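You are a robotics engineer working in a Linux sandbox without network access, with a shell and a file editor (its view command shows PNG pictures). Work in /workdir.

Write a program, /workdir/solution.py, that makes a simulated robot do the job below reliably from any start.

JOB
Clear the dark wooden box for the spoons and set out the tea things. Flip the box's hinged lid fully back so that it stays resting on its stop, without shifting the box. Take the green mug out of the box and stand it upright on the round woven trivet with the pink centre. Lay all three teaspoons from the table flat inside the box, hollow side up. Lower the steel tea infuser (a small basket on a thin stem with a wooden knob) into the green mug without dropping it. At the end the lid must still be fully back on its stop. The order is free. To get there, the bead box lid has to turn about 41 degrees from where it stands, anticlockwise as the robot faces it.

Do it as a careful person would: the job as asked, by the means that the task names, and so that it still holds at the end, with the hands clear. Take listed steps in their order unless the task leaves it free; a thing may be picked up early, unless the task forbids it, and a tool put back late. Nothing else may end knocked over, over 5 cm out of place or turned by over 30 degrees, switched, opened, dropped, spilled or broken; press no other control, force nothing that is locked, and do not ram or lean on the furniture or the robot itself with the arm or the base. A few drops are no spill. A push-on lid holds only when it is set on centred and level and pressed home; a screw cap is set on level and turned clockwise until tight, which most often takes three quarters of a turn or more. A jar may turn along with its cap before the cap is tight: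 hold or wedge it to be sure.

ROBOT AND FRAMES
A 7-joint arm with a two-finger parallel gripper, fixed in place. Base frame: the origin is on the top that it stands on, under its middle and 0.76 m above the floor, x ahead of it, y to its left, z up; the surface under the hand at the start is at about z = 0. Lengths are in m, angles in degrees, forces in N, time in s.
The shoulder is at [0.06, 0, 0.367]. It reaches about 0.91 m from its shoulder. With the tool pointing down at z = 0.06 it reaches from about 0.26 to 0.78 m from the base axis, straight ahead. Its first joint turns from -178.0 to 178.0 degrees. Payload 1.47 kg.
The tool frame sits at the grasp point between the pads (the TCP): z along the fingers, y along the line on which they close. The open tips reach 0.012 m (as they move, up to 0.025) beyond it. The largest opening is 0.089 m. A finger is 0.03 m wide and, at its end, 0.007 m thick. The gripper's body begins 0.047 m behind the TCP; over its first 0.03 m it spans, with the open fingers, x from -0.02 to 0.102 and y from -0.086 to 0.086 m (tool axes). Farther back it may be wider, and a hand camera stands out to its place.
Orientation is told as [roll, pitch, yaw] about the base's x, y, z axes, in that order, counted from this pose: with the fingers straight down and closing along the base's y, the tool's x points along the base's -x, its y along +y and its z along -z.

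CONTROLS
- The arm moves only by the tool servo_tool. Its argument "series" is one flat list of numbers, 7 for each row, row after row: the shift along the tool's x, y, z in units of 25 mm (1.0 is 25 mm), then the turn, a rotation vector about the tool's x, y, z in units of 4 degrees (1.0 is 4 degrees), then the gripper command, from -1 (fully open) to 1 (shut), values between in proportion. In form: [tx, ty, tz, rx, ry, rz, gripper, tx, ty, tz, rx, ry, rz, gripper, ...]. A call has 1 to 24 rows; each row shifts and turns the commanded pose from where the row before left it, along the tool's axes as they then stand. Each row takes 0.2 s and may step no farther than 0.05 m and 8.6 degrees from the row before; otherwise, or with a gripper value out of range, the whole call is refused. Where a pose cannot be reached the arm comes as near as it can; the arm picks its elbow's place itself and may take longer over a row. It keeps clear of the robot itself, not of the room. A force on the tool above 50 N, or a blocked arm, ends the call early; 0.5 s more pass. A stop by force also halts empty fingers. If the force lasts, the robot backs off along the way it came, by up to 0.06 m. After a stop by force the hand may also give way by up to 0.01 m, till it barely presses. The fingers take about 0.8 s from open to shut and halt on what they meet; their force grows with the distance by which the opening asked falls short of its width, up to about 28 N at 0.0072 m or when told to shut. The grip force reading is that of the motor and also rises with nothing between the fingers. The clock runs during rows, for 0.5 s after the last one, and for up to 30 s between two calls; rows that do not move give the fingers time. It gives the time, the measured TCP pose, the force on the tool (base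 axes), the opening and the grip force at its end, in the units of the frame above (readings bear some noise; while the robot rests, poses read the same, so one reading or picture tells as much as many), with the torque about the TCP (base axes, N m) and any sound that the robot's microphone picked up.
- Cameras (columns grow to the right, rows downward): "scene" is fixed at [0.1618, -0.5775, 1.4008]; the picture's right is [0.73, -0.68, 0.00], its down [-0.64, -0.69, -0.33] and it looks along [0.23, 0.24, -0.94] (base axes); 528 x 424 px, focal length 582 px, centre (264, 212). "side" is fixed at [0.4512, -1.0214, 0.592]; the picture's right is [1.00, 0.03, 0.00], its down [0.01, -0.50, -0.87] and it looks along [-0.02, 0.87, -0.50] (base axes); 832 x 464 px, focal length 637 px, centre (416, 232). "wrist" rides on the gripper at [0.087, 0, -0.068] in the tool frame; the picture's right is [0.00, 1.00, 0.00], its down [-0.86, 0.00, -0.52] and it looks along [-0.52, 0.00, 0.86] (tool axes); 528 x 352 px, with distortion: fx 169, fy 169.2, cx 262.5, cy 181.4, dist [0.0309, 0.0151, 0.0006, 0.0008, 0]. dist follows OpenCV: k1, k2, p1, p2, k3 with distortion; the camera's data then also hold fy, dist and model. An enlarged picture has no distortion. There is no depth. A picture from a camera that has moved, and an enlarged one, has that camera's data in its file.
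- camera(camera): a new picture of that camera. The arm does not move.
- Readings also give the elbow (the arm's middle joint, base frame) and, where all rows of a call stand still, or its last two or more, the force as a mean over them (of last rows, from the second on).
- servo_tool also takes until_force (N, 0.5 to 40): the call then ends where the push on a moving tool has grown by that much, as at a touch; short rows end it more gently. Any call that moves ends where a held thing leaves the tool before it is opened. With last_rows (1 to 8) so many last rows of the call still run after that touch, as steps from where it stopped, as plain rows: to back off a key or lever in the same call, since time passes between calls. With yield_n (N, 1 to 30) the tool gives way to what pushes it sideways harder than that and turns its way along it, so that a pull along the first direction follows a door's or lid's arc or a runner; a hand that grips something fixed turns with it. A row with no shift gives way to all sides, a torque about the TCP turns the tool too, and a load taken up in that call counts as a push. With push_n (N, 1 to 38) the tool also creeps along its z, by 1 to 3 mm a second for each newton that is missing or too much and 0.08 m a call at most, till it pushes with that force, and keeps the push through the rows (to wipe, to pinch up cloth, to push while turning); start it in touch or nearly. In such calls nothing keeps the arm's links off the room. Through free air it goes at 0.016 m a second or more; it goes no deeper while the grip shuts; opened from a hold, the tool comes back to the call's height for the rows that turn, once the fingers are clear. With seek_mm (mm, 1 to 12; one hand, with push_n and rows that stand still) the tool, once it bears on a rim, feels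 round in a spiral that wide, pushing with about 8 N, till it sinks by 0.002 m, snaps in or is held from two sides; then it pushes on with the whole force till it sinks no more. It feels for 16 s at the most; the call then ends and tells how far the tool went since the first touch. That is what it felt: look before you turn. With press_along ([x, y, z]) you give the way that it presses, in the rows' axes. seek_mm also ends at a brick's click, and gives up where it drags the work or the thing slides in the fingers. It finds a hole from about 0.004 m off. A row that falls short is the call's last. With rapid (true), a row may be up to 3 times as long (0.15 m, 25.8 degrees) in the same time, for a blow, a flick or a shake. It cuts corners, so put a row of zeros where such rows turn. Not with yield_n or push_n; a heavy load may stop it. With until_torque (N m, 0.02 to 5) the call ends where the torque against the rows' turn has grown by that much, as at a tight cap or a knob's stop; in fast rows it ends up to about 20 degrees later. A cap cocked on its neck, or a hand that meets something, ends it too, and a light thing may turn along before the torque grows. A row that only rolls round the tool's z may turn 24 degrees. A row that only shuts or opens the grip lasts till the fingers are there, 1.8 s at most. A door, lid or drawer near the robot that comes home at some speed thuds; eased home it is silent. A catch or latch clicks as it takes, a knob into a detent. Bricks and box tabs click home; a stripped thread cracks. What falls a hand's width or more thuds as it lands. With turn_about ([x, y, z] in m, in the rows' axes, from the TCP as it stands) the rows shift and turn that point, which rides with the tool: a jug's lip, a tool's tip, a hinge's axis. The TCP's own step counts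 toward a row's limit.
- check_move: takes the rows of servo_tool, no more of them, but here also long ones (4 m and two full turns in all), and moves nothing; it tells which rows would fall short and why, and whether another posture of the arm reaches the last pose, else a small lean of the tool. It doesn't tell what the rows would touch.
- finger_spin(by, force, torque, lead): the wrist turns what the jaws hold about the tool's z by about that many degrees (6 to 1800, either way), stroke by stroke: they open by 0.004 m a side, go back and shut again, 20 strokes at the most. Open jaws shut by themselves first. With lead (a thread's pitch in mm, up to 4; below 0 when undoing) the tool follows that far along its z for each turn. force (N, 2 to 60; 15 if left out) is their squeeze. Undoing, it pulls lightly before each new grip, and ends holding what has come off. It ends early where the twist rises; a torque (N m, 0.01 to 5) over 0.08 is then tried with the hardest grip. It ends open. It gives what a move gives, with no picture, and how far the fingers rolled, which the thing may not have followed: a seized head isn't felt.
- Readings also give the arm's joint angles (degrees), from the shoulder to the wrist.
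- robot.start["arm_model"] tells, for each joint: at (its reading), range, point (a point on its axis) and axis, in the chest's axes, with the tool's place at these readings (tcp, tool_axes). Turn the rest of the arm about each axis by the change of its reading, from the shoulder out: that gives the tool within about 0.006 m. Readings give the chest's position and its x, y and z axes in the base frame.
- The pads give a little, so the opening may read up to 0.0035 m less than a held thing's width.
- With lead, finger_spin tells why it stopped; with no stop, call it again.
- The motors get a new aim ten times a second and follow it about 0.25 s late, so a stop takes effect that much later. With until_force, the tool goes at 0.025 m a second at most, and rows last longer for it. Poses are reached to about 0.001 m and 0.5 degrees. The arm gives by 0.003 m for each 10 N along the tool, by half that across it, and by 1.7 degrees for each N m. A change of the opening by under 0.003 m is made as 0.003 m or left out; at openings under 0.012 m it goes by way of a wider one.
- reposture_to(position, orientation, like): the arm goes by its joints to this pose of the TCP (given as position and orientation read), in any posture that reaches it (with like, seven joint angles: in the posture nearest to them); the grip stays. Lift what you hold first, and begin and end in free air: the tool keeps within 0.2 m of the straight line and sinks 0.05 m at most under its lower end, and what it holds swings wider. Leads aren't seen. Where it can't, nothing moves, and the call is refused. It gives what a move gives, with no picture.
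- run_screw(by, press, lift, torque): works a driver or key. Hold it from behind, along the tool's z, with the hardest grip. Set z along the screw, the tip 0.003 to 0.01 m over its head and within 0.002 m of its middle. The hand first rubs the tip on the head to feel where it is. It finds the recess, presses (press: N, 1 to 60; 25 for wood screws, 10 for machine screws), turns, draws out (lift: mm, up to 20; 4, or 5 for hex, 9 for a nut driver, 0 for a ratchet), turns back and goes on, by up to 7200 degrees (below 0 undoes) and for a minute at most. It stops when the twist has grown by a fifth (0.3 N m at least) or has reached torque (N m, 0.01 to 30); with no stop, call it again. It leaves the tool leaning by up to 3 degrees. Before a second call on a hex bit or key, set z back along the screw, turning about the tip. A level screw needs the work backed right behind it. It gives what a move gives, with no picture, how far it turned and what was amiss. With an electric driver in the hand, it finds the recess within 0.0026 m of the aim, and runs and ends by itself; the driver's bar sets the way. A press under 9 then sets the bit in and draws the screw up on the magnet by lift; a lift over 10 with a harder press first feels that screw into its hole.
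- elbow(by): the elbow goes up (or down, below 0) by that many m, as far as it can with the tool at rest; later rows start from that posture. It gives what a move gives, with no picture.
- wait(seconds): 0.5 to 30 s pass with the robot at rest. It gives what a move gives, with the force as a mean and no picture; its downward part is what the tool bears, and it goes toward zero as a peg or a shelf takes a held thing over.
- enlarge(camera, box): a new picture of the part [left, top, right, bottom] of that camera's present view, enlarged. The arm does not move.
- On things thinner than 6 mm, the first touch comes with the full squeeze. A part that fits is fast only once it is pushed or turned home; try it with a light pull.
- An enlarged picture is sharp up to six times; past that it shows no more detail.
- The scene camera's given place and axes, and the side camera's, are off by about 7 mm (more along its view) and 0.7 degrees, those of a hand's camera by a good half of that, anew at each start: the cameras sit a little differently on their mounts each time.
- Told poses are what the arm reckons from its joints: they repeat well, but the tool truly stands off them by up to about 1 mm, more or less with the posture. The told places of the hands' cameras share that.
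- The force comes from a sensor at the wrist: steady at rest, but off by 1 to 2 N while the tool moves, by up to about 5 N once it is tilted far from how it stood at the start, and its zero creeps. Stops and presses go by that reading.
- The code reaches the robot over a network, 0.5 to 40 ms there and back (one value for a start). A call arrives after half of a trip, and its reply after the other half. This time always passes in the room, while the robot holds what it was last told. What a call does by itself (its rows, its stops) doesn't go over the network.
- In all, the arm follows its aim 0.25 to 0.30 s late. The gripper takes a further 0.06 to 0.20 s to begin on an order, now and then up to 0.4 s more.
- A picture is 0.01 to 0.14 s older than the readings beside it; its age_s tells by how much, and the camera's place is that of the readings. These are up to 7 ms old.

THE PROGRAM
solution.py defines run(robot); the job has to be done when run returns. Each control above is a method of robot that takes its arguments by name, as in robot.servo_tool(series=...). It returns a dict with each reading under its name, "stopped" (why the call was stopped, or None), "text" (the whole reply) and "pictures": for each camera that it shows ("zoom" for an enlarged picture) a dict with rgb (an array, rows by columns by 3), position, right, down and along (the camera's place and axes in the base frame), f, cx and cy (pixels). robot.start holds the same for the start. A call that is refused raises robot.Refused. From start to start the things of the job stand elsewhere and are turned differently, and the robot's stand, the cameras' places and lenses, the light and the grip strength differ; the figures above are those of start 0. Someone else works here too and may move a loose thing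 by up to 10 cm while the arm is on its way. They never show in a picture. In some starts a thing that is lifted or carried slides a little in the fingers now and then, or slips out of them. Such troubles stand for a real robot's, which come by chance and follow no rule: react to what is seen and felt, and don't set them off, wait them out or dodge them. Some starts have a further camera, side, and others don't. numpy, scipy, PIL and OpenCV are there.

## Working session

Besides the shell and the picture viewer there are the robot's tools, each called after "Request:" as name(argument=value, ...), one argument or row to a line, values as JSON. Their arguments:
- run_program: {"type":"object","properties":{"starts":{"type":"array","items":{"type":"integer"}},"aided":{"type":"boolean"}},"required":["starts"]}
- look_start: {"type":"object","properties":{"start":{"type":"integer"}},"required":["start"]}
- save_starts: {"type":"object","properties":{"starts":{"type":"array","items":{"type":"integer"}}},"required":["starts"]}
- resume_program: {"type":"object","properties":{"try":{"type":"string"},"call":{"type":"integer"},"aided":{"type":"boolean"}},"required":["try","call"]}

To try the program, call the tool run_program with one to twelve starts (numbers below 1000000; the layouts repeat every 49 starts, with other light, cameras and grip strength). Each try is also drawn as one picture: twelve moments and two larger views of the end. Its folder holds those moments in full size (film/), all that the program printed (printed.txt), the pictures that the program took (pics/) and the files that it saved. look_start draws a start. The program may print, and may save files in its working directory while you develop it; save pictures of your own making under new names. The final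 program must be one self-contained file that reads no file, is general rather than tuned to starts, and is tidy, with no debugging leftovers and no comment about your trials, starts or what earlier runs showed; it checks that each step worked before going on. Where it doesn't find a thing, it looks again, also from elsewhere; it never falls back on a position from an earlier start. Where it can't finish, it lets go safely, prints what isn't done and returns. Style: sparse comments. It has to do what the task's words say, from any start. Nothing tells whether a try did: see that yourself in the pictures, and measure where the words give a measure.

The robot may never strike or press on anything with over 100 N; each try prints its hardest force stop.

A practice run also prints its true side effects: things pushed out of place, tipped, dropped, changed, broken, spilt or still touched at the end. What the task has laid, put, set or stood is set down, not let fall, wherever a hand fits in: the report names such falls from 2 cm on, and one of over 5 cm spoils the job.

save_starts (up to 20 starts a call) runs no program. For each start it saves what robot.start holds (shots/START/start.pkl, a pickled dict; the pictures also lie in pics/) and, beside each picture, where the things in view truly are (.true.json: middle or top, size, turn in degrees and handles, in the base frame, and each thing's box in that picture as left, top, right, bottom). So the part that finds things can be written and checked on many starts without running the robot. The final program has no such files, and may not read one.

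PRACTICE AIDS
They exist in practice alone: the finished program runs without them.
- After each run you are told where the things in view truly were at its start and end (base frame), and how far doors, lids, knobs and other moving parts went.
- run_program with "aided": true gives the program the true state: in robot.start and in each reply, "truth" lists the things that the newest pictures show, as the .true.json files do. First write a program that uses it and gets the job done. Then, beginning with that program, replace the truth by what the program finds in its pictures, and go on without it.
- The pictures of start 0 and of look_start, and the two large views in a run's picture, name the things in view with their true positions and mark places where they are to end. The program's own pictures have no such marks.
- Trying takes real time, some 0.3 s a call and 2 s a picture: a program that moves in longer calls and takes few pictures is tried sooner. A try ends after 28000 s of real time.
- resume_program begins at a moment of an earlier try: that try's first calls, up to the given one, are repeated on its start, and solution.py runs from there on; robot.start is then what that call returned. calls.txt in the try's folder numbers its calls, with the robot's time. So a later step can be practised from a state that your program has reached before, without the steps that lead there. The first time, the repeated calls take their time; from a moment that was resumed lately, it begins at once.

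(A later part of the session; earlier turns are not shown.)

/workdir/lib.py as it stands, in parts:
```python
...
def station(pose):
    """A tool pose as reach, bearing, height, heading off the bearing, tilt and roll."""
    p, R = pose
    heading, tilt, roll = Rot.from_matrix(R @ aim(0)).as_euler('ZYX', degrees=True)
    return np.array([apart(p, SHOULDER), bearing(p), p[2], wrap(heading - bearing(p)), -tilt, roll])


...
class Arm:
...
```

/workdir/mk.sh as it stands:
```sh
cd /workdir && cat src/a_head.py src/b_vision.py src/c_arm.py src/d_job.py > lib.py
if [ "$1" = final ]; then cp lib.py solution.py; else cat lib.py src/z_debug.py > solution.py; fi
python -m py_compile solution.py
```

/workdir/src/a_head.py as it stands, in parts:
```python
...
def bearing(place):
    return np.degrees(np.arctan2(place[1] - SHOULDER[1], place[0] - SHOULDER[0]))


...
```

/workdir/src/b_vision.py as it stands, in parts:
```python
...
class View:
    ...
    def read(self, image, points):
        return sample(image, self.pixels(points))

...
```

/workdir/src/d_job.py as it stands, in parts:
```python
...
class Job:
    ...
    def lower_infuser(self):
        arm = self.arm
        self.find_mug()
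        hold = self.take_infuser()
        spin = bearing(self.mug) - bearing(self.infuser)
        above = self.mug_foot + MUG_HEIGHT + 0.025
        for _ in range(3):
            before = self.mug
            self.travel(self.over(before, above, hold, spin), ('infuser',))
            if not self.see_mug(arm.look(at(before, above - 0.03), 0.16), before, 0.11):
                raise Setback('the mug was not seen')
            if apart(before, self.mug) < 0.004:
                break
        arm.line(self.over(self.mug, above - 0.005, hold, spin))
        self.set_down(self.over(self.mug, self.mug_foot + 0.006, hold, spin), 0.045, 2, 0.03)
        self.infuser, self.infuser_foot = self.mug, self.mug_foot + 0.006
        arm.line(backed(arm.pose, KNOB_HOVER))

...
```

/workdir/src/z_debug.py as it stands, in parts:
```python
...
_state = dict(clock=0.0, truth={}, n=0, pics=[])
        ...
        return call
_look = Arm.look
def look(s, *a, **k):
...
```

```bash
cd /workdir && python - <<'E'
d=open('src/d_job.py').read()
d=d.replace("""        spin = bearing(self.mug) - bearing(self.infuser)
""","""        # A leaning hand comes in sideways, since straight ahead its wrist would pass through full stretch.
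        _, _, _, off, tilt, _ = station(arm.pose)
        spin = bearing(self.mug) - bearing(self.infuser) + (np.copysign(60, off - 1) - off) * (tilt > 10)
""")
open('src/d_job.py','w').write(d)
z=open('src/z_debug.py').read()
z=z.replace("_look = Arm.look","""_series = Arm.series
_take = Arm.take
_err = open('err.txt', 'w')
def series(s, poses):
    s._t = poses[-1]; s._n = len(poses); return _series(s, poses)
def take(s, r):
    o = _take(s, r)
    if getattr(s, '_t', None) is not None:
        print(_state['n'], s._n, int(bool(o)), *np.round((s.p - s._t[0]) * 1000, 2), *np.round(Rot.from_matrix(s.R @ s._t[1].T).as_rotvec(degrees=True), 2), file=_err, flush=True)
    s._t = None
    return o
Arm.series, Arm.take = series, take
_look = Arm.look""")
open('src/z_debug.py','w').write(z)
E
sh mk.sh
```

```text
(no output)
```

Request:
run_program(
  starts=[21,40,35,47,1,24],
  aided=true,
)

```text
start 21: the program ran to its end; ended at 506 s after 418 calls; force stops 0; side effects: none; picture: runs/009_start21/film.png
truly, at the start (base frame, m): bead box lid middle [0.65, 0.105, 0.124], turned to 58.6 degrees (shut 0.0, open 100.0); mug middle [0.648, 0.075, 0.054], turned 0.0 degrees; round weaving middle [0.387, 0.336, 0.021], turned 0.0 degrees; teaspoon middle [0.333, 0.07, 0.007], turned 26.0 degrees; teaspoon middle [0.294, -0.07, 0.007], turned 118.0 degrees; teaspoon middle [0.599, 0.173, 0.007], turned -176.0 degrees; filled tea infuser middle [0.807, 0.317, 0.07], turned -139.0 degrees; bead box middle [0.65, 0.07, 0.028], turned 0.0 degrees
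truly, at the end (base frame, m): bead box lid middle [0.65, 0.159, 0.132], turned to 100.0 degrees (shut 0.0, open 100.0); mug middle [0.406, 0.332, 0.071], turned 1.0 degrees; round weaving middle [0.388, 0.337, 0.019], turned -1.0 degrees; teaspoon middle [0.668, 0.09, 0.013], turned -1.0 degrees; bead box top [0.65, 0.07, 0.006], turned 0.0 degrees; teaspoon middle [0.667, 0.064, 0.013], turned -179.0 degrees; teaspoon middle [0.635, 0.039, 0.013], turned -180.0 degrees; filled tea infuser middle [0.653, 0.376, 0.02], turned 121.0 degrees; bead box middle [0.65, 0.07, 0.028], turned 0.0 degrees; count key middle [0.76, 0.189, 0.02], slid to -0.0 (shut 0.0, open 0.003); row counter middle [0.76, 0.205, 0.01], turned 0.0 degrees; ten-centimetre embroidery hoop middle [0.495, 0.312, 0.005], turned 159.0 degrees; ten-centimetre embroidery hoop outer ring middle [0.496, 0.316, 0.005], turned 159.0 degrees; smallest embroidery hoop middle [0.604, 0.349, 0.013], turned 100.0 degrees; smallest embroidery hoop outer ring middle [0.608, 0.349, 0.013], turned 100.0 degrees; plain bamboo ring middle [0.599, 0.348, 0.004], turned 0.0 degrees
truly, parts that move: bead box lid turns from 0 (shut) to 100 (open) degrees: 58.6 at the start, 58.6 to 100 on the way, 100 at the end; tea bag tag turns from -35 (shut) to 35 (open) degrees: 1.2 at the start, 0.1 to 2.4 on the way, 0.1 at the end; count key slides from 0 (shut) to 3 (open) mm: -0 at the start, -0 to -0 on the way, -0 at the end; red clear key slides from 0 (shut) to 3 (open) mm: -0 at the start, -0 to -0 on the way, -0 at the end; smallest embroidery hoop screw turns from 0 (shut) to 360 (open) degrees: 0 at the start, 0 to 0 on the way, 0 at the end; ten-centimetre embroidery hoop screw turns from 0 (shut) to 360 (open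) degrees: 0 at the start, 0 to 0 on the way, 0 at the end
lay a spoon clear of the lid: the grip missed
stand the mug on the trivet: the trivet was not found
stand the mug on the trivet: the trivet was not found
stand the mug on the trivet: the trivet was not found
stand the mug on the trivet: the trivet was not found
stand the mug on the trivet: the trivet was not found
left to do: ['stand the mug on the trivet']
clock 506.4 real 2192 cpu 31

start 40: the program ran to its end; ended at 553 s after 463 calls; force stops 0; side effects: none; picture: runs/009_start40/film.png
truly, at the start (base frame, m): bead box lid middle [0.65, 0.105, 0.124], turned to 58.6 degrees (shut 0.0, open 100.0); mug middle [0.648, 0.075, 0.054], turned 0.0 degrees; round weaving middle [0.387, 0.336, 0.021], turned 0.0 degrees; teaspoon middle [0.24, 0.053, 0.007], turned 46.0 degrees; bead box top [0.65, 0.07, 0.006], turned 0.0 degrees; teaspoon middle [0.457, -0.11, 0.007], turned 165.0 degrees; teaspoon middle [0.33, 0.028, 0.007], turned 88.0 degrees; filled tea infuser middle [0.651, 0.178, 0.07], turned 17.0 degrees
truly, at the end (base frame, m): bead box lid middle [0.65, 0.159, 0.132], turned to 100.0 degrees (shut 0.0, open 100.0); mug middle [0.406, 0.331, 0.071], turned -1.0 degrees; round weaving middle [0.389, 0.337, 0.019], turned -1.0 degrees; teaspoon middle [0.634, 0.066, 0.013], turned 0.0 degrees; bead box top [0.65, 0.07, 0.006], turned 0.0 degrees; teaspoon middle [0.635, 0.039, 0.013], turned 180.0 degrees; teaspoon middle [0.668, 0.091, 0.013], turned -1.0 degrees; filled tea infuser middle [0.304, 0.446, 0.091], turned 63.0 degrees; bead box middle [0.65, 0.07, 0.028], turned 0.0 degrees; count key middle [0.76, 0.189, 0.02], slid to -0.0 (shut 0.0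, open 0.003); row counter middle [0.76, 0.205, 0.01], turned 0.0 degrees; red clear key middle [0.775, 0.223, 0.02], slid to -0.0 (shut 0.0, open 0.003); ten-centimetre embroidery hoop middle [0.495, 0.312, 0.005], turned 159.0 degrees; ten-centimetre embroidery hoop outer ring middle [0.497, 0.316, 0.005], turned 159.0 degrees; smallest embroidery hoop middle [0.598, 0.344, 0.014], turned 100.0 degrees; smallest embroidery hoop outer ring middle [0.602, 0.345, 0.014], turned 100.0 degrees
truly, parts that move: bead box lid turns from 0 (shut) to 100 (open) degrees: 58.6 at the start, 58.6 to 100 on the way, 100 at the end; tea bag tag turns from -35 (shut) to 35 (open) degrees: 1.2 at the start, 0 to 1.2 on the way, 0 at the end; count key slides from 0 (shut) to 3 (open) mm: -0 at the start, -0 to -0 on the way, -0 at the end; red clear key slides from 0 (shut) to 3 (open) mm: -0 at the start, -0 to -0 on the way, -0 at the end; smallest embroidery hoop screw turns from 0 (shut) to 360 (open) degrees: 0 at the start, 0 to 0 on the way, 0 at the end; ten-centimetre embroidery hoop screw turns from 0 (shut) to 360 (open) degrees: 0 at the start, 0 to 0 on the way, 0 at the end
set the infuser clear of the lid: there is no clear way
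stand the mug on the trivet: the trivet was not found
stand the mug on the trivet: the trivet was not found
stand the mug on the trivet: the trivet was not found
stand the mug on the trivet: the trivet was not found
stand the mug on the trivet: the trivet was not found
left to do: ['stand the mug on the trivet']
clock 552.5 real 2326 cpu 34

start 35: the program ran to its end; ended at 289 s after 178 calls; force stops 0; side effects: none; picture: runs/009_start35/film.png
truly, at the start (base frame, m): bead box lid middle [0.7, 0.105, 0.124], turned to 58.6 degrees (shut 0.0, open 100.0); mug middle [0.698, 0.075, 0.054], turned 0.0 degrees; round weaving middle [0.437, 0.336, 0.021], turned 0.0 degrees; teaspoon middle [0.368, 0.051, 0.007], turned -172.0 degrees; bead box top [0.7, 0.07, 0.006], turned 0.0 degrees; teaspoon middle [0.193, 0.098, 0.007], turned -59.0 degrees; teaspoon middle [0.448, 0.206, 0.007], turned 179.0 degrees; filled tea infuser middle [0.774, 0.44, 0.07], turned 120.0 degrees; thick speckled yarn middle [0.304, 0.26, 0.007]; slate yarn middle [0.309, 0.271, 0.003]; short speckled yarn middle [0.323, 0.284, 0.005]; charcoal yarn middle [0.309, 0.277, 0.004]; long speckled yarn middle [0.311, 0.286, 0.006]; blue-grey yarn middle [0.284, 0.286, 0.005]; ten-centimetre embroidery hoop middle [0.545, 0.312, 0.005], turned 159.0 degrees; ten-centimetre embroidery hoop outer ring middle [0.546, 0.316, 0.005], turned 159.0 degrees
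truly, at the end (base frame, m): bead box lid middle [0.7, 0.159, 0.132], turned to 100.0 degrees (shut 0.0, open 100.0); mug middle [0.451, 0.328, 0.071], turned 0.0 degrees; round weaving middle [0.436, 0.335, 0.019], turned 0.0 degrees; teaspoon middle [0.685, 0.089, 0.013], turned 179.0 degrees; bead box top [0.7, 0.07, 0.006], turned 0.0 degrees; teaspoon middle [0.722, 0.064, 0.013], turned -180.0 degrees; teaspoon middle [0.683, 0.037, 0.013], turned 179.0 degrees; filled tea infuser middle [0.428, 0.32, 0.099], turned 70.0 degrees; bead box middle [0.7, 0.07, 0.028], turned 0.0 degrees; count key middle [0.81, 0.189, 0.02], slid to -0.0 (shut 0.0, open 0.003); row counter middle [0.81, 0.205, 0.01], turned 0.0 degrees; red clear key middle [0.825, 0.223, 0.02], slid to -0.0 (shut 0.0, open 0.003); ten-centimetre embroidery hoop middle [0.545, 0.312, 0.005], turned 159.0 degrees; ten-centimetre embroidery hoop outer ring middle [0.546, 0.316, 0.005], turned 159.0 degrees; smallest embroidery hoop middle [0.648, 0.344, 0.014], turned 100.0 degrees; smallest embroidery hoop outer ring middle [0.652, 0.345, 0.014], turned 100.0 degrees
truly, parts that move: bead box lid turns from 0 (shut) to 100 (open) degrees: 58.6 at the start, 58.6 to 100 on the way, 100 at the end; tea bag tag turns from -35 (shut) to 35 (open) degrees: 1.2 at the start, -0.3 to 1.2 on the way, -0.1 at the end; count key slides from 0 (shut) to 3 (open) mm: -0 at the start, -0 to -0 on the way, -0 at the end; smallest embroidery hoop screw turns from 0 (shut) to 360 (open) degrees: 0 at the start, 0 to 0 on the way, 0 at the end; ten-centimetre embroidery hoop screw turns from 0 (shut) to 360 (open) degrees: 0 at the start, 0 to 0 on the way, 0 at the end; red clear key slides from 0 (shut)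 to 3 (open) mm: -0 at the start, -0 to -0 on the way, -0 at the end
left to do: []
clock 288.7 real 1162 cpu 24

start 47: the program ran to its end; ended at 516 s after 425 calls; force stops 0; side effects: none; picture: runs/009_start47/film.png
truly, at the start (base frame, m): bead box lid middle [0.7, 0.105, 0.124], turned to 58.6 degrees (shut 0.0, open 100.0); mug middle [0.698, 0.075, 0.054], turned 0.0 degrees; round weaving middle [0.437, 0.336, 0.021], turned 0.0 degrees; teaspoon middle [0.506, 0.064, 0.007], turned 28.0 degrees; teaspoon middle [0.263, -0.024, 0.007], turned -147.0 degrees; teaspoon middle [0.491, 0.166, 0.007], turned -179.0 degrees; filled tea infuser middle [0.643, 0.197, 0.07], turned -1.0 degrees
truly, at the end (base frame, m): bead box lid middle [0.7, 0.159, 0.132], turned to 100.0 degrees (shut 0.0, open 100.0); mug middle [0.456, 0.334, 0.071], turned 0.0 degrees; round weaving middle [0.437, 0.336, 0.019], turned 0.0 degrees; teaspoon middle [0.718, 0.038, 0.013], turned 0.0 degrees; bead box top [0.7, 0.07, 0.006], turned 0.0 degrees; teaspoon middle [0.717, 0.066, 0.013], turned 179.0 degrees; teaspoon middle [0.684, 0.09, 0.013], turned 180.0 degrees; filled tea infuser middle [0.359, 0.479, 0.116], turned -9.0 degrees; bead box middle [0.7, 0.07, 0.028], turned 0.0 degrees; row counter middle [0.81, 0.205, 0.01], turned 0.0 degrees; ten-centimetre embroidery hoop middle [0.545, 0.312, 0.005], turned 159.0 degrees; ten-centimetre embroidery hoop outer ring middle [0.546, 0.316, 0.005], turned 159.0 degrees; smallest embroidery hoop middle [0.648, 0.344, 0.014], turned 100.0 degrees; smallest embroidery hoop outer ring middle [0.652, 0.345, 0.014], turned 100.0 degrees; plain bamboo ring middle [0.646, 0.346, 0.005],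 turned 0.0 degrees; smallest embroidery hoop screw middle [0.695, 0.359, 0.014], turned to 0.0 degrees (shut 0.0, open 360.0)
truly, parts that move: bead box lid turns from 0 (shut) to 100 (open) degrees: 58.6 at the start, 58.6 to 100 on the way, 100 at the end; tea bag tag turns from -35 (shut) to 35 (open) degrees: 1.2 at the start, -2.3 to 1.2 on the way, -0.4 at the end; count key slides from 0 (shut) to 3 (open) mm: -0 at the start, -0 to -0 on the way, -0 at the end; smallest embroidery hoop screw turns from 0 (shut) to 360 (open) degrees: 0 at the start, 0 to 0 on the way, 0 at the end; ten-centimetre embroidery hoop screw turns from 0 (shut) to 360 (open) degrees: 0 at the start, 0 to 0 on the way, 0 at the end; red clear key slides from 0 (shut) to 3 (open) mm: -0 at the start, -0 to -0 on the way, -0 at the end
stand the mug on the trivet: the trivet was not found
stand the mug on the trivet: the trivet was not found
stand the mug on the trivet: the trivet was not found
stand the mug on the trivet: the trivet was not found
stand the mug on the trivet: the trivet was not found
left to do: ['stand the mug on the trivet']
clock 516.1 real 1547 cpu 30

start 1: the program ran to its end; ended at 269 s after 173 calls; force stops 0; side effects: none; picture: runs/009_start1/film.png
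truly, at the start (base frame, m): bead box lid middle [0.65, 0.105, 0.124], turned to 58.6 degrees (shut 0.0, open 100.0); mug middle [0.648, 0.075, 0.054], turned 0.0 degrees; round weaving middle [0.387, 0.336, 0.021], turned 0.0 degrees; teaspoon middle [0.428, -0.055, 0.007], turned 12.0 degrees; teaspoon middle [0.301, 0.025, 0.007], turned 83.0 degrees; teaspoon middle [0.421, 0.165, 0.007], turned 177.0 degrees; filled tea infuser middle [0.611, 0.472, 0.07], turned 112.0 degrees
truly, at the end (base frame, m): bead box lid middle [0.65, 0.159, 0.132], turned to 100.0 degrees (shut 0.0, open 100.0); mug middle [0.402, 0.328, 0.071], turned 0.0 degrees; round weaving middle [0.387, 0.336, 0.019], turned 0.0 degrees; teaspoon middle [0.667, 0.09, 0.013], turned 0.0 degrees; bead box top [0.65, 0.07, 0.006], turned 0.0 degrees; teaspoon middle [0.637, 0.065, 0.013], turned 0.0 degrees; teaspoon middle [0.633, 0.039, 0.013], turned 179.0 degrees; filled tea infuser middle [0.378, 0.323, 0.099], turned 59.0 degrees; bead box middle [0.65, 0.07, 0.028], turned 0.0 degrees; count key middle [0.76, 0.189, 0.02], slid to -0.0 (shut 0.0, open 0.003); row counter middle [0.76, 0.205, 0.01], turned 0.0 degrees; red clear key middle [0.775, 0.223, 0.02], slid to -0.0 (shut 0.0, open 0.003); ten-centimetre embroidery hoop middle [0.495, 0.312, 0.005], turned 159.0 degrees; ten-centimetre embroidery hoop outer ring middle [0.496, 0.316, 0.005], turned 159.0 degrees; smallest embroidery hoop middle [0.598, 0.344, 0.014], turned 100.0 degrees; smallest embroidery hoop outer ring middle [0.602, 0.345, 0.014], turned 100.0 degrees
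truly, parts that move: bead box lid turns from 0 (shut) to 100 (open) degrees: 58.6 at the start, 58.6 to 100 on the way, 100 at the end; tea bag tag turns from -35 (shut) to 35 (open) degrees: 1.2 at the start, -0.5 to 1.2 on the way, -0.5 at the end; count key slides from 0 (shut) to 3 (open) mm: -0 at the start, -0 to -0 on the way, -0 at the end; red clear key slides from 0 (shut) to 3 (open) mm: -0 at the start, -0 to -0 on the way, -0 at the end; smallest embroidery hoop screw turns from 0 (shut) to 360 (open) degrees: 0 at the start, 0 to 0 on the way, 0 at the end; ten-centimetre embroidery hoop screw turns from 0 (shut) to 360 (open) degrees: 0 at the start, 0 to 0 on the way, 0 at the end
left to do: []
clock 268.8 real 375 cpu 23

start 24: the program ran to its end; ended at 289 s after 185 calls; force stops 0; side effects: none; picture: runs/009_start24/film.png
truly, at the start (base frame, m): bead box lid middle [0.498, -0.35, 0.124], turned to 58.6 degrees (shut 0.0, open 100.0); mug middle [0.476, -0.37, 0.054], turned -45.0 degrees; round weaving middle [0.476, -0.001, 0.021], turned -45.0 degrees; teaspoon middle [0.337, -0.479, 0.007], turned 124.0 degrees; teaspoon middle [0.082, -0.222, 0.007], turned 110.0 degrees; teaspoon middle [0.255, -0.066, 0.007], turned 177.0 degrees; filled tea infuser middle [0.8, -0.128, 0.07], turned -77.0 degrees
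truly, at the end (base frame, m): bead box lid middle [0.537, -0.312, 0.132], turned to 100.0 degrees (shut 0.0, open 100.0); mug middle [0.488, -0.015, 0.07], turned -45.0 degrees; round weaving middle [0.477, -0.001, 0.019], turned -46.0 degrees; teaspoon middle [0.443, -0.385, 0.013], turned 135.0 degrees; bead box top [0.474, -0.375, 0.006], turned -45.0 degrees; teaspoon middle [0.482, -0.39, 0.013], turned 135.0 degrees; teaspoon middle [0.481, -0.35, 0.013], turned 135.0 degrees; filled tea infuser middle [0.475, 0.0, 0.099], turned -127.0 degrees; bead box middle [0.474, -0.375, 0.028], turned -45.0 degrees; count key middle [0.636, -0.368, 0.02], slid to -0.0 (shut 0.0, open 0.003); row counter middle [0.647, -0.357, 0.01], turned -45.0 degrees; red clear key middle [0.67, -0.355, 0.02], slid to -0.0 (shut 0.0, open 0.003); ten-centimetre embroidery hoop middle [0.535, -0.094, 0.005], turned 114.0 degrees; ten-centimetre embroidery hoop outer ring middle [0.539, -0.092, 0.005], turned 114.0 degrees; smallest embroidery hoop middle [0.631, -0.144, 0.014], turned 55.0 degrees; smallest embroidery hoop outer ring middle [0.635, -0.146, 0.014], turned 55.0 degrees
truly, parts that move: bead box lid turns from 0 (shut) to 100 (open) degrees: 58.6 at the start, 58.6 to 100 on the way, 100 at the end; tea bag tag turns from -35 (shut) to 35 (open) degrees: 1.2 at the start, 0.5 to 1.2 on the way, 0.5 at the end; ten-centimetre embroidery hoop screw turns from 0 (shut) to 360 (open) degrees: 0 at the start, 0 to 0 on the way, 0 at the end; count key slides from 0 (shut) to 3 (open) mm: -0 at the start, -0 to -0 on the way, -0 at the end; red clear key slides from 0 (shut) to 3 (open) mm: -0 at the start, -0 to -0 on the way, -0 at the end; smallest embroidery hoop screw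 turns from 0 (shut) to 360 (open) degrees: 0 at the start, 0 to 0 on the way, 0 at the end; pattern book cover turns from 0 (shut) to 175 (open) degrees: -0 at the start, -0 to -0 on the way, -0 at the end; small spray bottle trigger turns from 0 (shut) to 20 (open) degrees: -0 at the start, -0 to -0 on the way, -0 at the end
lay spoon 1 in the box: the grip missed
left to do: []
clock 288.5 real 442 cpu 24
```

```bash
cd /workdir && ls && ls runs && wc -l src/* && cat src/a_head.py && cat src/c_arm.py
```

```text
__pycache__
base.py
dv.py
lay.py
lg.sh
lib.py
lv.sh
meas.py
mk.sh
mm.py
mont.py
mounts.pkl
ov.py
pics
pk.py
runs
rv.py
shots
solution.py
src
start0
t1.py
t2.py
t3.pkl
t3.py
t4.py
t5.py
t6.py
t7.py
t8.py
t9.py
tab.py
v
vis.py
vis2.py
004_start3
005_start3
006_start35
007_start0
007_start1
007_start17
007_start21
007_start24
007_start35
007_start40
007_start43
007_start47
007_start48
007_start5
007_start8
008_start0
009_start1
009_start21
009_start24
009_start35
009_start40
009_start47
  192 src/a_head.py
  352 src/b_vision.py
  122 src/c_arm.py
  589 src/d_job.py
   79 src/z_debug.py
 1334 total
"""Open the box, set the mug on the trivet, lay the spoons in the box, lower the infuser into the mug."""
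import itertools
from collections import Counter, namedtuple
from functools import lru_cache

import cv2
import numpy as np
from scipy.ndimage import maximum_filter
from scipy.optimize import least_squares
from scipy.spatial.transform import Rotation as Rot

# Sizes in m, angles in degrees. The box's x runs along its hinge, which is on its +y side.
BOX_HALF = np.array([0.11, 0.07])
BOX_WALL, BOX_RIM, BOX_FLOOR = 0.008, 0.055, 0.006
HINGE = np.array([0.0, 0.072, BOX_RIM])
LID_LENGTH, LID_THICK, LID_AJAR, LID_STOP = 0.154, 0.007, 59.0, 100.0
MUG_RADIUS, MUG_HEIGHT = 0.039, 0.095
TRIVET_TOP = 0.023
BASKET_RADIUS, BASKET_TOP = 0.02, 0.045
KNOB_RADIUS, KNOB_HEIGHT = 0.0076, 0.131
FULL_GAP = 0.0888
LOOK_HEIGHT = 0.3
SHOULDER = np.array([0.06, 0.0])
UP = np.array([0.0, 0.0, 1.0])


# ---------------------------------------------------------------- geometry

def wrap(angle):
    return (angle + 180) % 360 - 180


def turn(axis, angle):
    return Rot.from_euler(axis, angle, degrees=True).as_matrix()


def at(place, z):
    return np.array([place[0], place[1], z], float)


def apart(a, b):
    return float(np.hypot(a[0] - b[0], a[1] - b[1]))


def bearing(place):
    return np.degrees(np.arctan2(place[1] - SHOULDER[1], place[0] - SHOULDER[0]))


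def polar(reach, angle, z):
    return at(SHOULDER, z) + turn('z', angle)[:, 0] * reach


def aim(heading, tilt=0.0, roll=0.0):
    """Tool axes: the camera on the heading's side, the fingers leaning ahead by tilt and left by roll."""
    return turn('ZYX', [heading, -tilt, roll]) @ np.diag([1.0, -1.0, -1.0])


def placed(poses, points):
    """Model points (M, 3) put at N poses of x, y and yaw: (N, M, 3)."""
    poses = np.atleast_2d(poses)
    c, s = np.cos(np.radians(poses[:, 2:3])), np.sin(np.radians(poses[:, 2:3]))
    x, y, z = np.asarray(points, float).T
    return np.stack([poses[:, :1] + c * x - s * y, poses[:, 1:2] + s * x + c * y, z + 0 * c], -1)


def local(pose, point):
    return turn('z', -pose[2]) @ (np.asarray(point, float) - at(pose, 0))


def arc(a, b, z, start=0, end=360, count=25, x=0.0):
    t = np.radians(np.linspace(start, end, count))
    return np.stack([x + a * np.cos(t), b * np.sin(t), z + 0 * t], -1)


def pieces(line):
    return np.stack([line[:-1], line[1:]], 1)


def straight(a, b, step=0.012):
    a, b = np.array(a, float), np.array(b, float)
    return pieces(np.linspace(a, b, int(np.linalg.norm(b - a) / step) + 2))


class Solid(namedtuple('Solid', 'centre axes half round', defaults=[False])):
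    """A block, or a cylinder about its z."""

    def moved(self, pose):
        return self._replace(centre=placed(pose, [self.centre])[0, 0], axes=turn('z', pose[2]) @ self.axes)

    def distance(self, points):
        q = (points - self.centre) @ self.axes
        if self.round:
            q = np.stack([np.hypot(q[..., 0], q[..., 1]), 0 * q[..., 1], q[..., 2]], -1)
        d = np.abs(q) - self.half
        return np.linalg.norm(np.maximum(d, 0), axis=-1) + np.minimum(d.max(-1), 0)

    def hides(self, points, eye):
        a, b = (points - self.centre) @ self.axes, (eye - points) @ self.axes + 1e-12
        half = self.half * ([0.9, 0.9, 1] if self.round else 1) - 0.0007
        t = np.sort([(-half - a) / b, (half - a) / b], axis=0)
        return np.maximum(t[0].max(-1), 0) < np.minimum(t[1].min(-1), 1)

    def corners(self):
        return self.centre + (np.array(list(itertools.product((-1, 1), repeat=3))) * self.half) @ self.axes.T

    def edges(self):
        c = self.corners()
        return np.concatenate([straight(c[i], c[i | bit]) for i in range(8) for bit in (1, 2, 4) if not i & bit])

    def skin(self, step=0.012):
        q = np.stack(np.meshgrid(*[np.linspace(-1, 1, int(2 * h / step) + 2) for h in self.half]), -1).reshape(-1, 3)
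        q = q[np.abs(q).max(1) == 1]
        if self.round:
            q[:, :2] /= np.maximum(np.hypot(q[:, :1], q[:, 1:2]), 1)
        return self.centre + (q * self.half) @ self.axes.T


def block(low, high):
    low, high = np.array(low, float), np.array(high, float)
    return Solid((low + high) / 2, np.eye(3), np.abs(high - low) / 2)


def cylinder(place, radius, low, high):
    return Solid(at(place, (low + high) / 2), np.eye(3), np.array([radius, radius, (high - low) / 2]), True)


def lid_axes(angle):
    """In the box's frame: along the hinge, from the free edge to the hinge, and out of the lid's top."""
    return turn('x', -angle)


def lid_solid(angle):
    half = np.array([BOX_HALF[0], LID_LENGTH / 2, LID_THICK / 2])
    return Solid(HINGE + lid_axes(angle) @ (half * [0, -1, 1]), lid_axes(angle), half)


def wall_solids():
    x, y = BOX_HALF
    return [block([-x, s * y, 0], [x, s * (y - BOX_WALL), BOX_RIM]) for s in (1, -1)] + \
           [block([s * x, -y, 0], [s * (x - BOX_WALL), y, BOX_RIM]) for s in (1, -1)]


def mug_solids(pose, foot):
    handle = block([0.03, -0.008, foot + 0.02], [0.078, 0.008, foot + 0.088])
    return [cylinder(pose, MUG_RADIUS, foot, foot + MUG_HEIGHT), handle.moved(pose)]


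def infuser_solids(place, foot=0.0):
    return [cylinder(place, BASKET_RADIUS, foot, foot + BASKET_TOP), cylinder(place, 0.01, foot, foot + 0.14)]


def spoon_solids(pose, z=0.0):
    bowls = [cylinder((x, 0), r, z, z + 0.01) for x, r in ((0.036, 0.0125), (0.047, 0.0145), (0.059, 0.011))]
    return [s.moved(pose) for s in bowls + [block([-0.07, -0.004, z], [0.024, 0.004, z + 0.014])]]


def tip_length(gap):
    """How far the fingertips reach beyond the TCP."""
    return np.interp(gap, [0.0, 0.04, 0.065, FULL_GAP], [0.025, 0.025, 0.021, 0.012])


def finger_solids(gap):
    tip, inner = tip_length(gap), gap / 2
    shapes = [(0.007, tip, tip - 0.012), (0.014, tip - 0.012, tip - 0.043)]
    return [block([-0.0155, s * inner, a], [0.0155, s * (inner + thick), b]) for thick, a, b in shapes for s in (1, -1)]


@lru_cache
def hand_points(gap):
    """Points on the fingers, knuckles, body, camera and wrist, in the tool's frame."""
    tip, wide = tip_length(gap), gap / FULL_GAP
    bends = [(gap / 2 + 0.021, tip - 0.044), (gap / 2 + 0.052 - 0.01 * wide, tip - 0.063 - 0.016 * wide), (0.05, -0.09)]
    links = [np.linspace([x, s * a[0], a[1]], [x, s * b[0], b[1]], 8)
             for a, b in zip(bends, bends[1:]) for x in (-0.009, 0.009) for s in (1, -1)]
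    body = [block([-0.025, -0.053, -0.047], [0.037, 0.053, -0.145]), block([-0.056, -0.018, -0.075], [-0.03, 0.018, -0.12]),
            block([0.072, -0.045, -0.06], [0.112, 0.045, -0.1]), cylinder((0, 0), 0.05, -0.26, -0.145)]
    return np.concatenate(links + [s.skin(0.008) for s in finger_solids(gap)] + [s.skin(0.016) for s in body])


def clearance(poses, points, solids):
    """For each tool pose, the least distance from the points that ride on the tool to the solids."""
    cloud = np.array([p + points @ R.T for p, R in poses])
    return np.min([s.distance(cloud).min(1) for s in solids], 0)


def backed(pose, by):
    return pose[0] - pose[1][:, 2] * by, pose[1]


def approach_clearance(pose, length, points, solids):
    return clearance([backed(pose, by) for by in np.linspace(0, length, 6)], points, solids).min()


# ---------------------------------------------------------------- the arm

class Setback(Exception):
    """A step cannot go on as planned."""


def station(pose):
    """A tool pose as reach, bearing, height, heading off the bearing, tilt and roll."""
    p, R = pose
    heading, tilt, roll = Rot.from_matrix(R @ aim(0)).as_euler('ZYX', degrees=True)
    return np.array([apart(p, SHOULDER), bearing(p), p[2], wrap(heading - bearing(p)), -tilt, roll])


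def pose_at(s):
    return polar(*s[:3]), aim(s[1] + s[3], s[4], s[5])


def angle_between(a, b):
    return np.degrees(Rot.from_matrix(a.T @ b).magnitude())


def eased(length, angle, step):
    """Fractions of a move for successive rows, starting and ending gently."""
    count = int(1.5 * max(length / step, angle / 7)) + 1
    t = np.arange(1, count + 1) / count
    return t * t * (3 - 2 * t)


def sweep(stations, step):
    """Tool poses through the stations, curving round the base."""
    poses = []
    for a, b in zip(stations, stations[1:]):
        d = np.abs(b - a)
        length = np.linalg.norm([d[0], np.radians(d[1]) * max(a[0], b[0]), d[2]])
        angle = abs(b[1] + b[3] - a[1] - a[3]) + np.hypot(d[4], d[5])
        if length > 0.001 or angle > 0.5:
            poses += [pose_at(a + (b - a) * t) for t in eased(length, angle, step)]
    return poses


class Arm:
    FLIP = np.diag([-1.0, 1.0, -1.0])

    def __init__(self, robot):
        self.robot, self.opening, self.mount = robot, FULL_GAP, np.zeros(6)
        self.load = None
        self.take(robot.start)
        self.lens = robot.start['pictures']['wrist']
        self.eye = (self.lens['position'] - self.p) @ self.R
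        self.lens_axes = np.array([self.lens[k] for k in ('right', 'down', 'along')]) @ self.R

    def take(self, reply):
        self.p, self.R = np.array(reply['position'], float), turn('xyz', reply['orientation']) @ self.FLIP
        self.gap, self.joints = reply['finger_gap'], np.array(reply['joint angles'])
        return reply.get('stopped')

    @property
    def pose(self):
        return self.p, self.R

    def points(self):
        hand = hand_points(round(self.gap, 3))
        return hand if self.load is None else np.concatenate([hand, self.load])

    def series(self, poses):
        rows = []
        for (p, R), (q, S) in zip([self.pose] + poses, poses):
            spin = Rot.from_matrix(R.T @ S).as_rotvec(degrees=True)
            rows += [*((q - p) @ R / 0.025), *(spin / 4), 1 - 2 * self.opening / FULL_GAP]
        return [float(x) for x in rows]

    def follow(self, poses, touch=None):
        """Go through the poses. With touch (N), stop at a contact and tell whether there was one."""
        for i in range(0, len(poses), 24):
            part, width = poses[i:i + 24], self.gap
            stopped = self.take(self.robot.servo_tool(series=self.series(part), **({'until_force': touch} if touch else {})))
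            if self.load is not None and (self.gap < width / 2 or 'left' in (stopped or '')):
                self.load = None
                raise Setback('the thing slipped out of the fingers')
            if stopped and touch:
                return True
            if stopped:
                raise Setback(f'the arm was stopped: {stopped}')
            if np.linalg.norm(self.p - part[-1][0]) > 0.009 or angle_between(self.R, part[-1][1]) > 4:
                raise Setback('the arm fell short of its aim')
        return False

    def line(self, pose, step=0.02, touch=None):
        shift, spin = pose[0] - self.p, Rot.from_matrix(self.R.T @ pose[1]).as_rotvec()
        length, angle = np.linalg.norm(shift), np.degrees(np.linalg.norm(spin))
        count = int(max(length / step, angle / 5)) + 1
        parts = np.arange(1, count + 1) / count if touch else eased(length, angle, step)
        return self.follow([(self.p + shift * t, self.R @ Rot.from_rotvec(spin * t).as_matrix()) for t in parts], touch)

    def jump(self, pose):
        """Go by the joints, high above the table, into the posture with the elbow straight up."""
        s = station(pose)
        orientation = Rot.from_matrix(pose[1] @ self.FLIP).as_euler('xyz', degrees=True)
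        self.take(self.robot.reposture_to(position=pose[0].tolist(), orientation=orientation.tolist(),
                                          like=[float(s[1]), 15, 0, 115, 0, 55, float(-s[3])]))

    def grip(self, opening):
        self.opening = opening
        self.take(self.robot.servo_tool(series=self.series([self.pose]) * 2))

    def reaches(self, poses):
        return 'every row is in reach' in self.robot.check_move(series=self.series(poses))['text']

    def look(self, point=None, radius=0.0):
        """An enlarged picture of what is within radius of the point, or of all the table in view."""
        height, width = self.lens['rgb'].shape[:2]
        size, middle = np.array([width, height]) * 2 / 3, np.array([width / 2, height / 3])
        if point is not None:
            q = self.lens_axes @ ((point - self.p) @ self.R - self.eye)
            depth = max(q[2], 0.05)
            size = np.array([width, height]) * np.clip(2 * radius * self.lens['f'] / depth / height, 0.3, 1)
            middle = [self.lens['cx'], self.lens['cy']] + self.lens['f'] * q[:2] / depth
        corner = np.clip(middle - size / 2, 0, [width, height] - size)
        picture = self.robot.enlarge(camera='wrist', box=[int(c) for c in (*corner, *(corner + size))])['pictures']['zoom']
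        return View(picture, self.mount, [self.p + s.corners() @ self.R.T for s in finger_solids(self.gap)])
```

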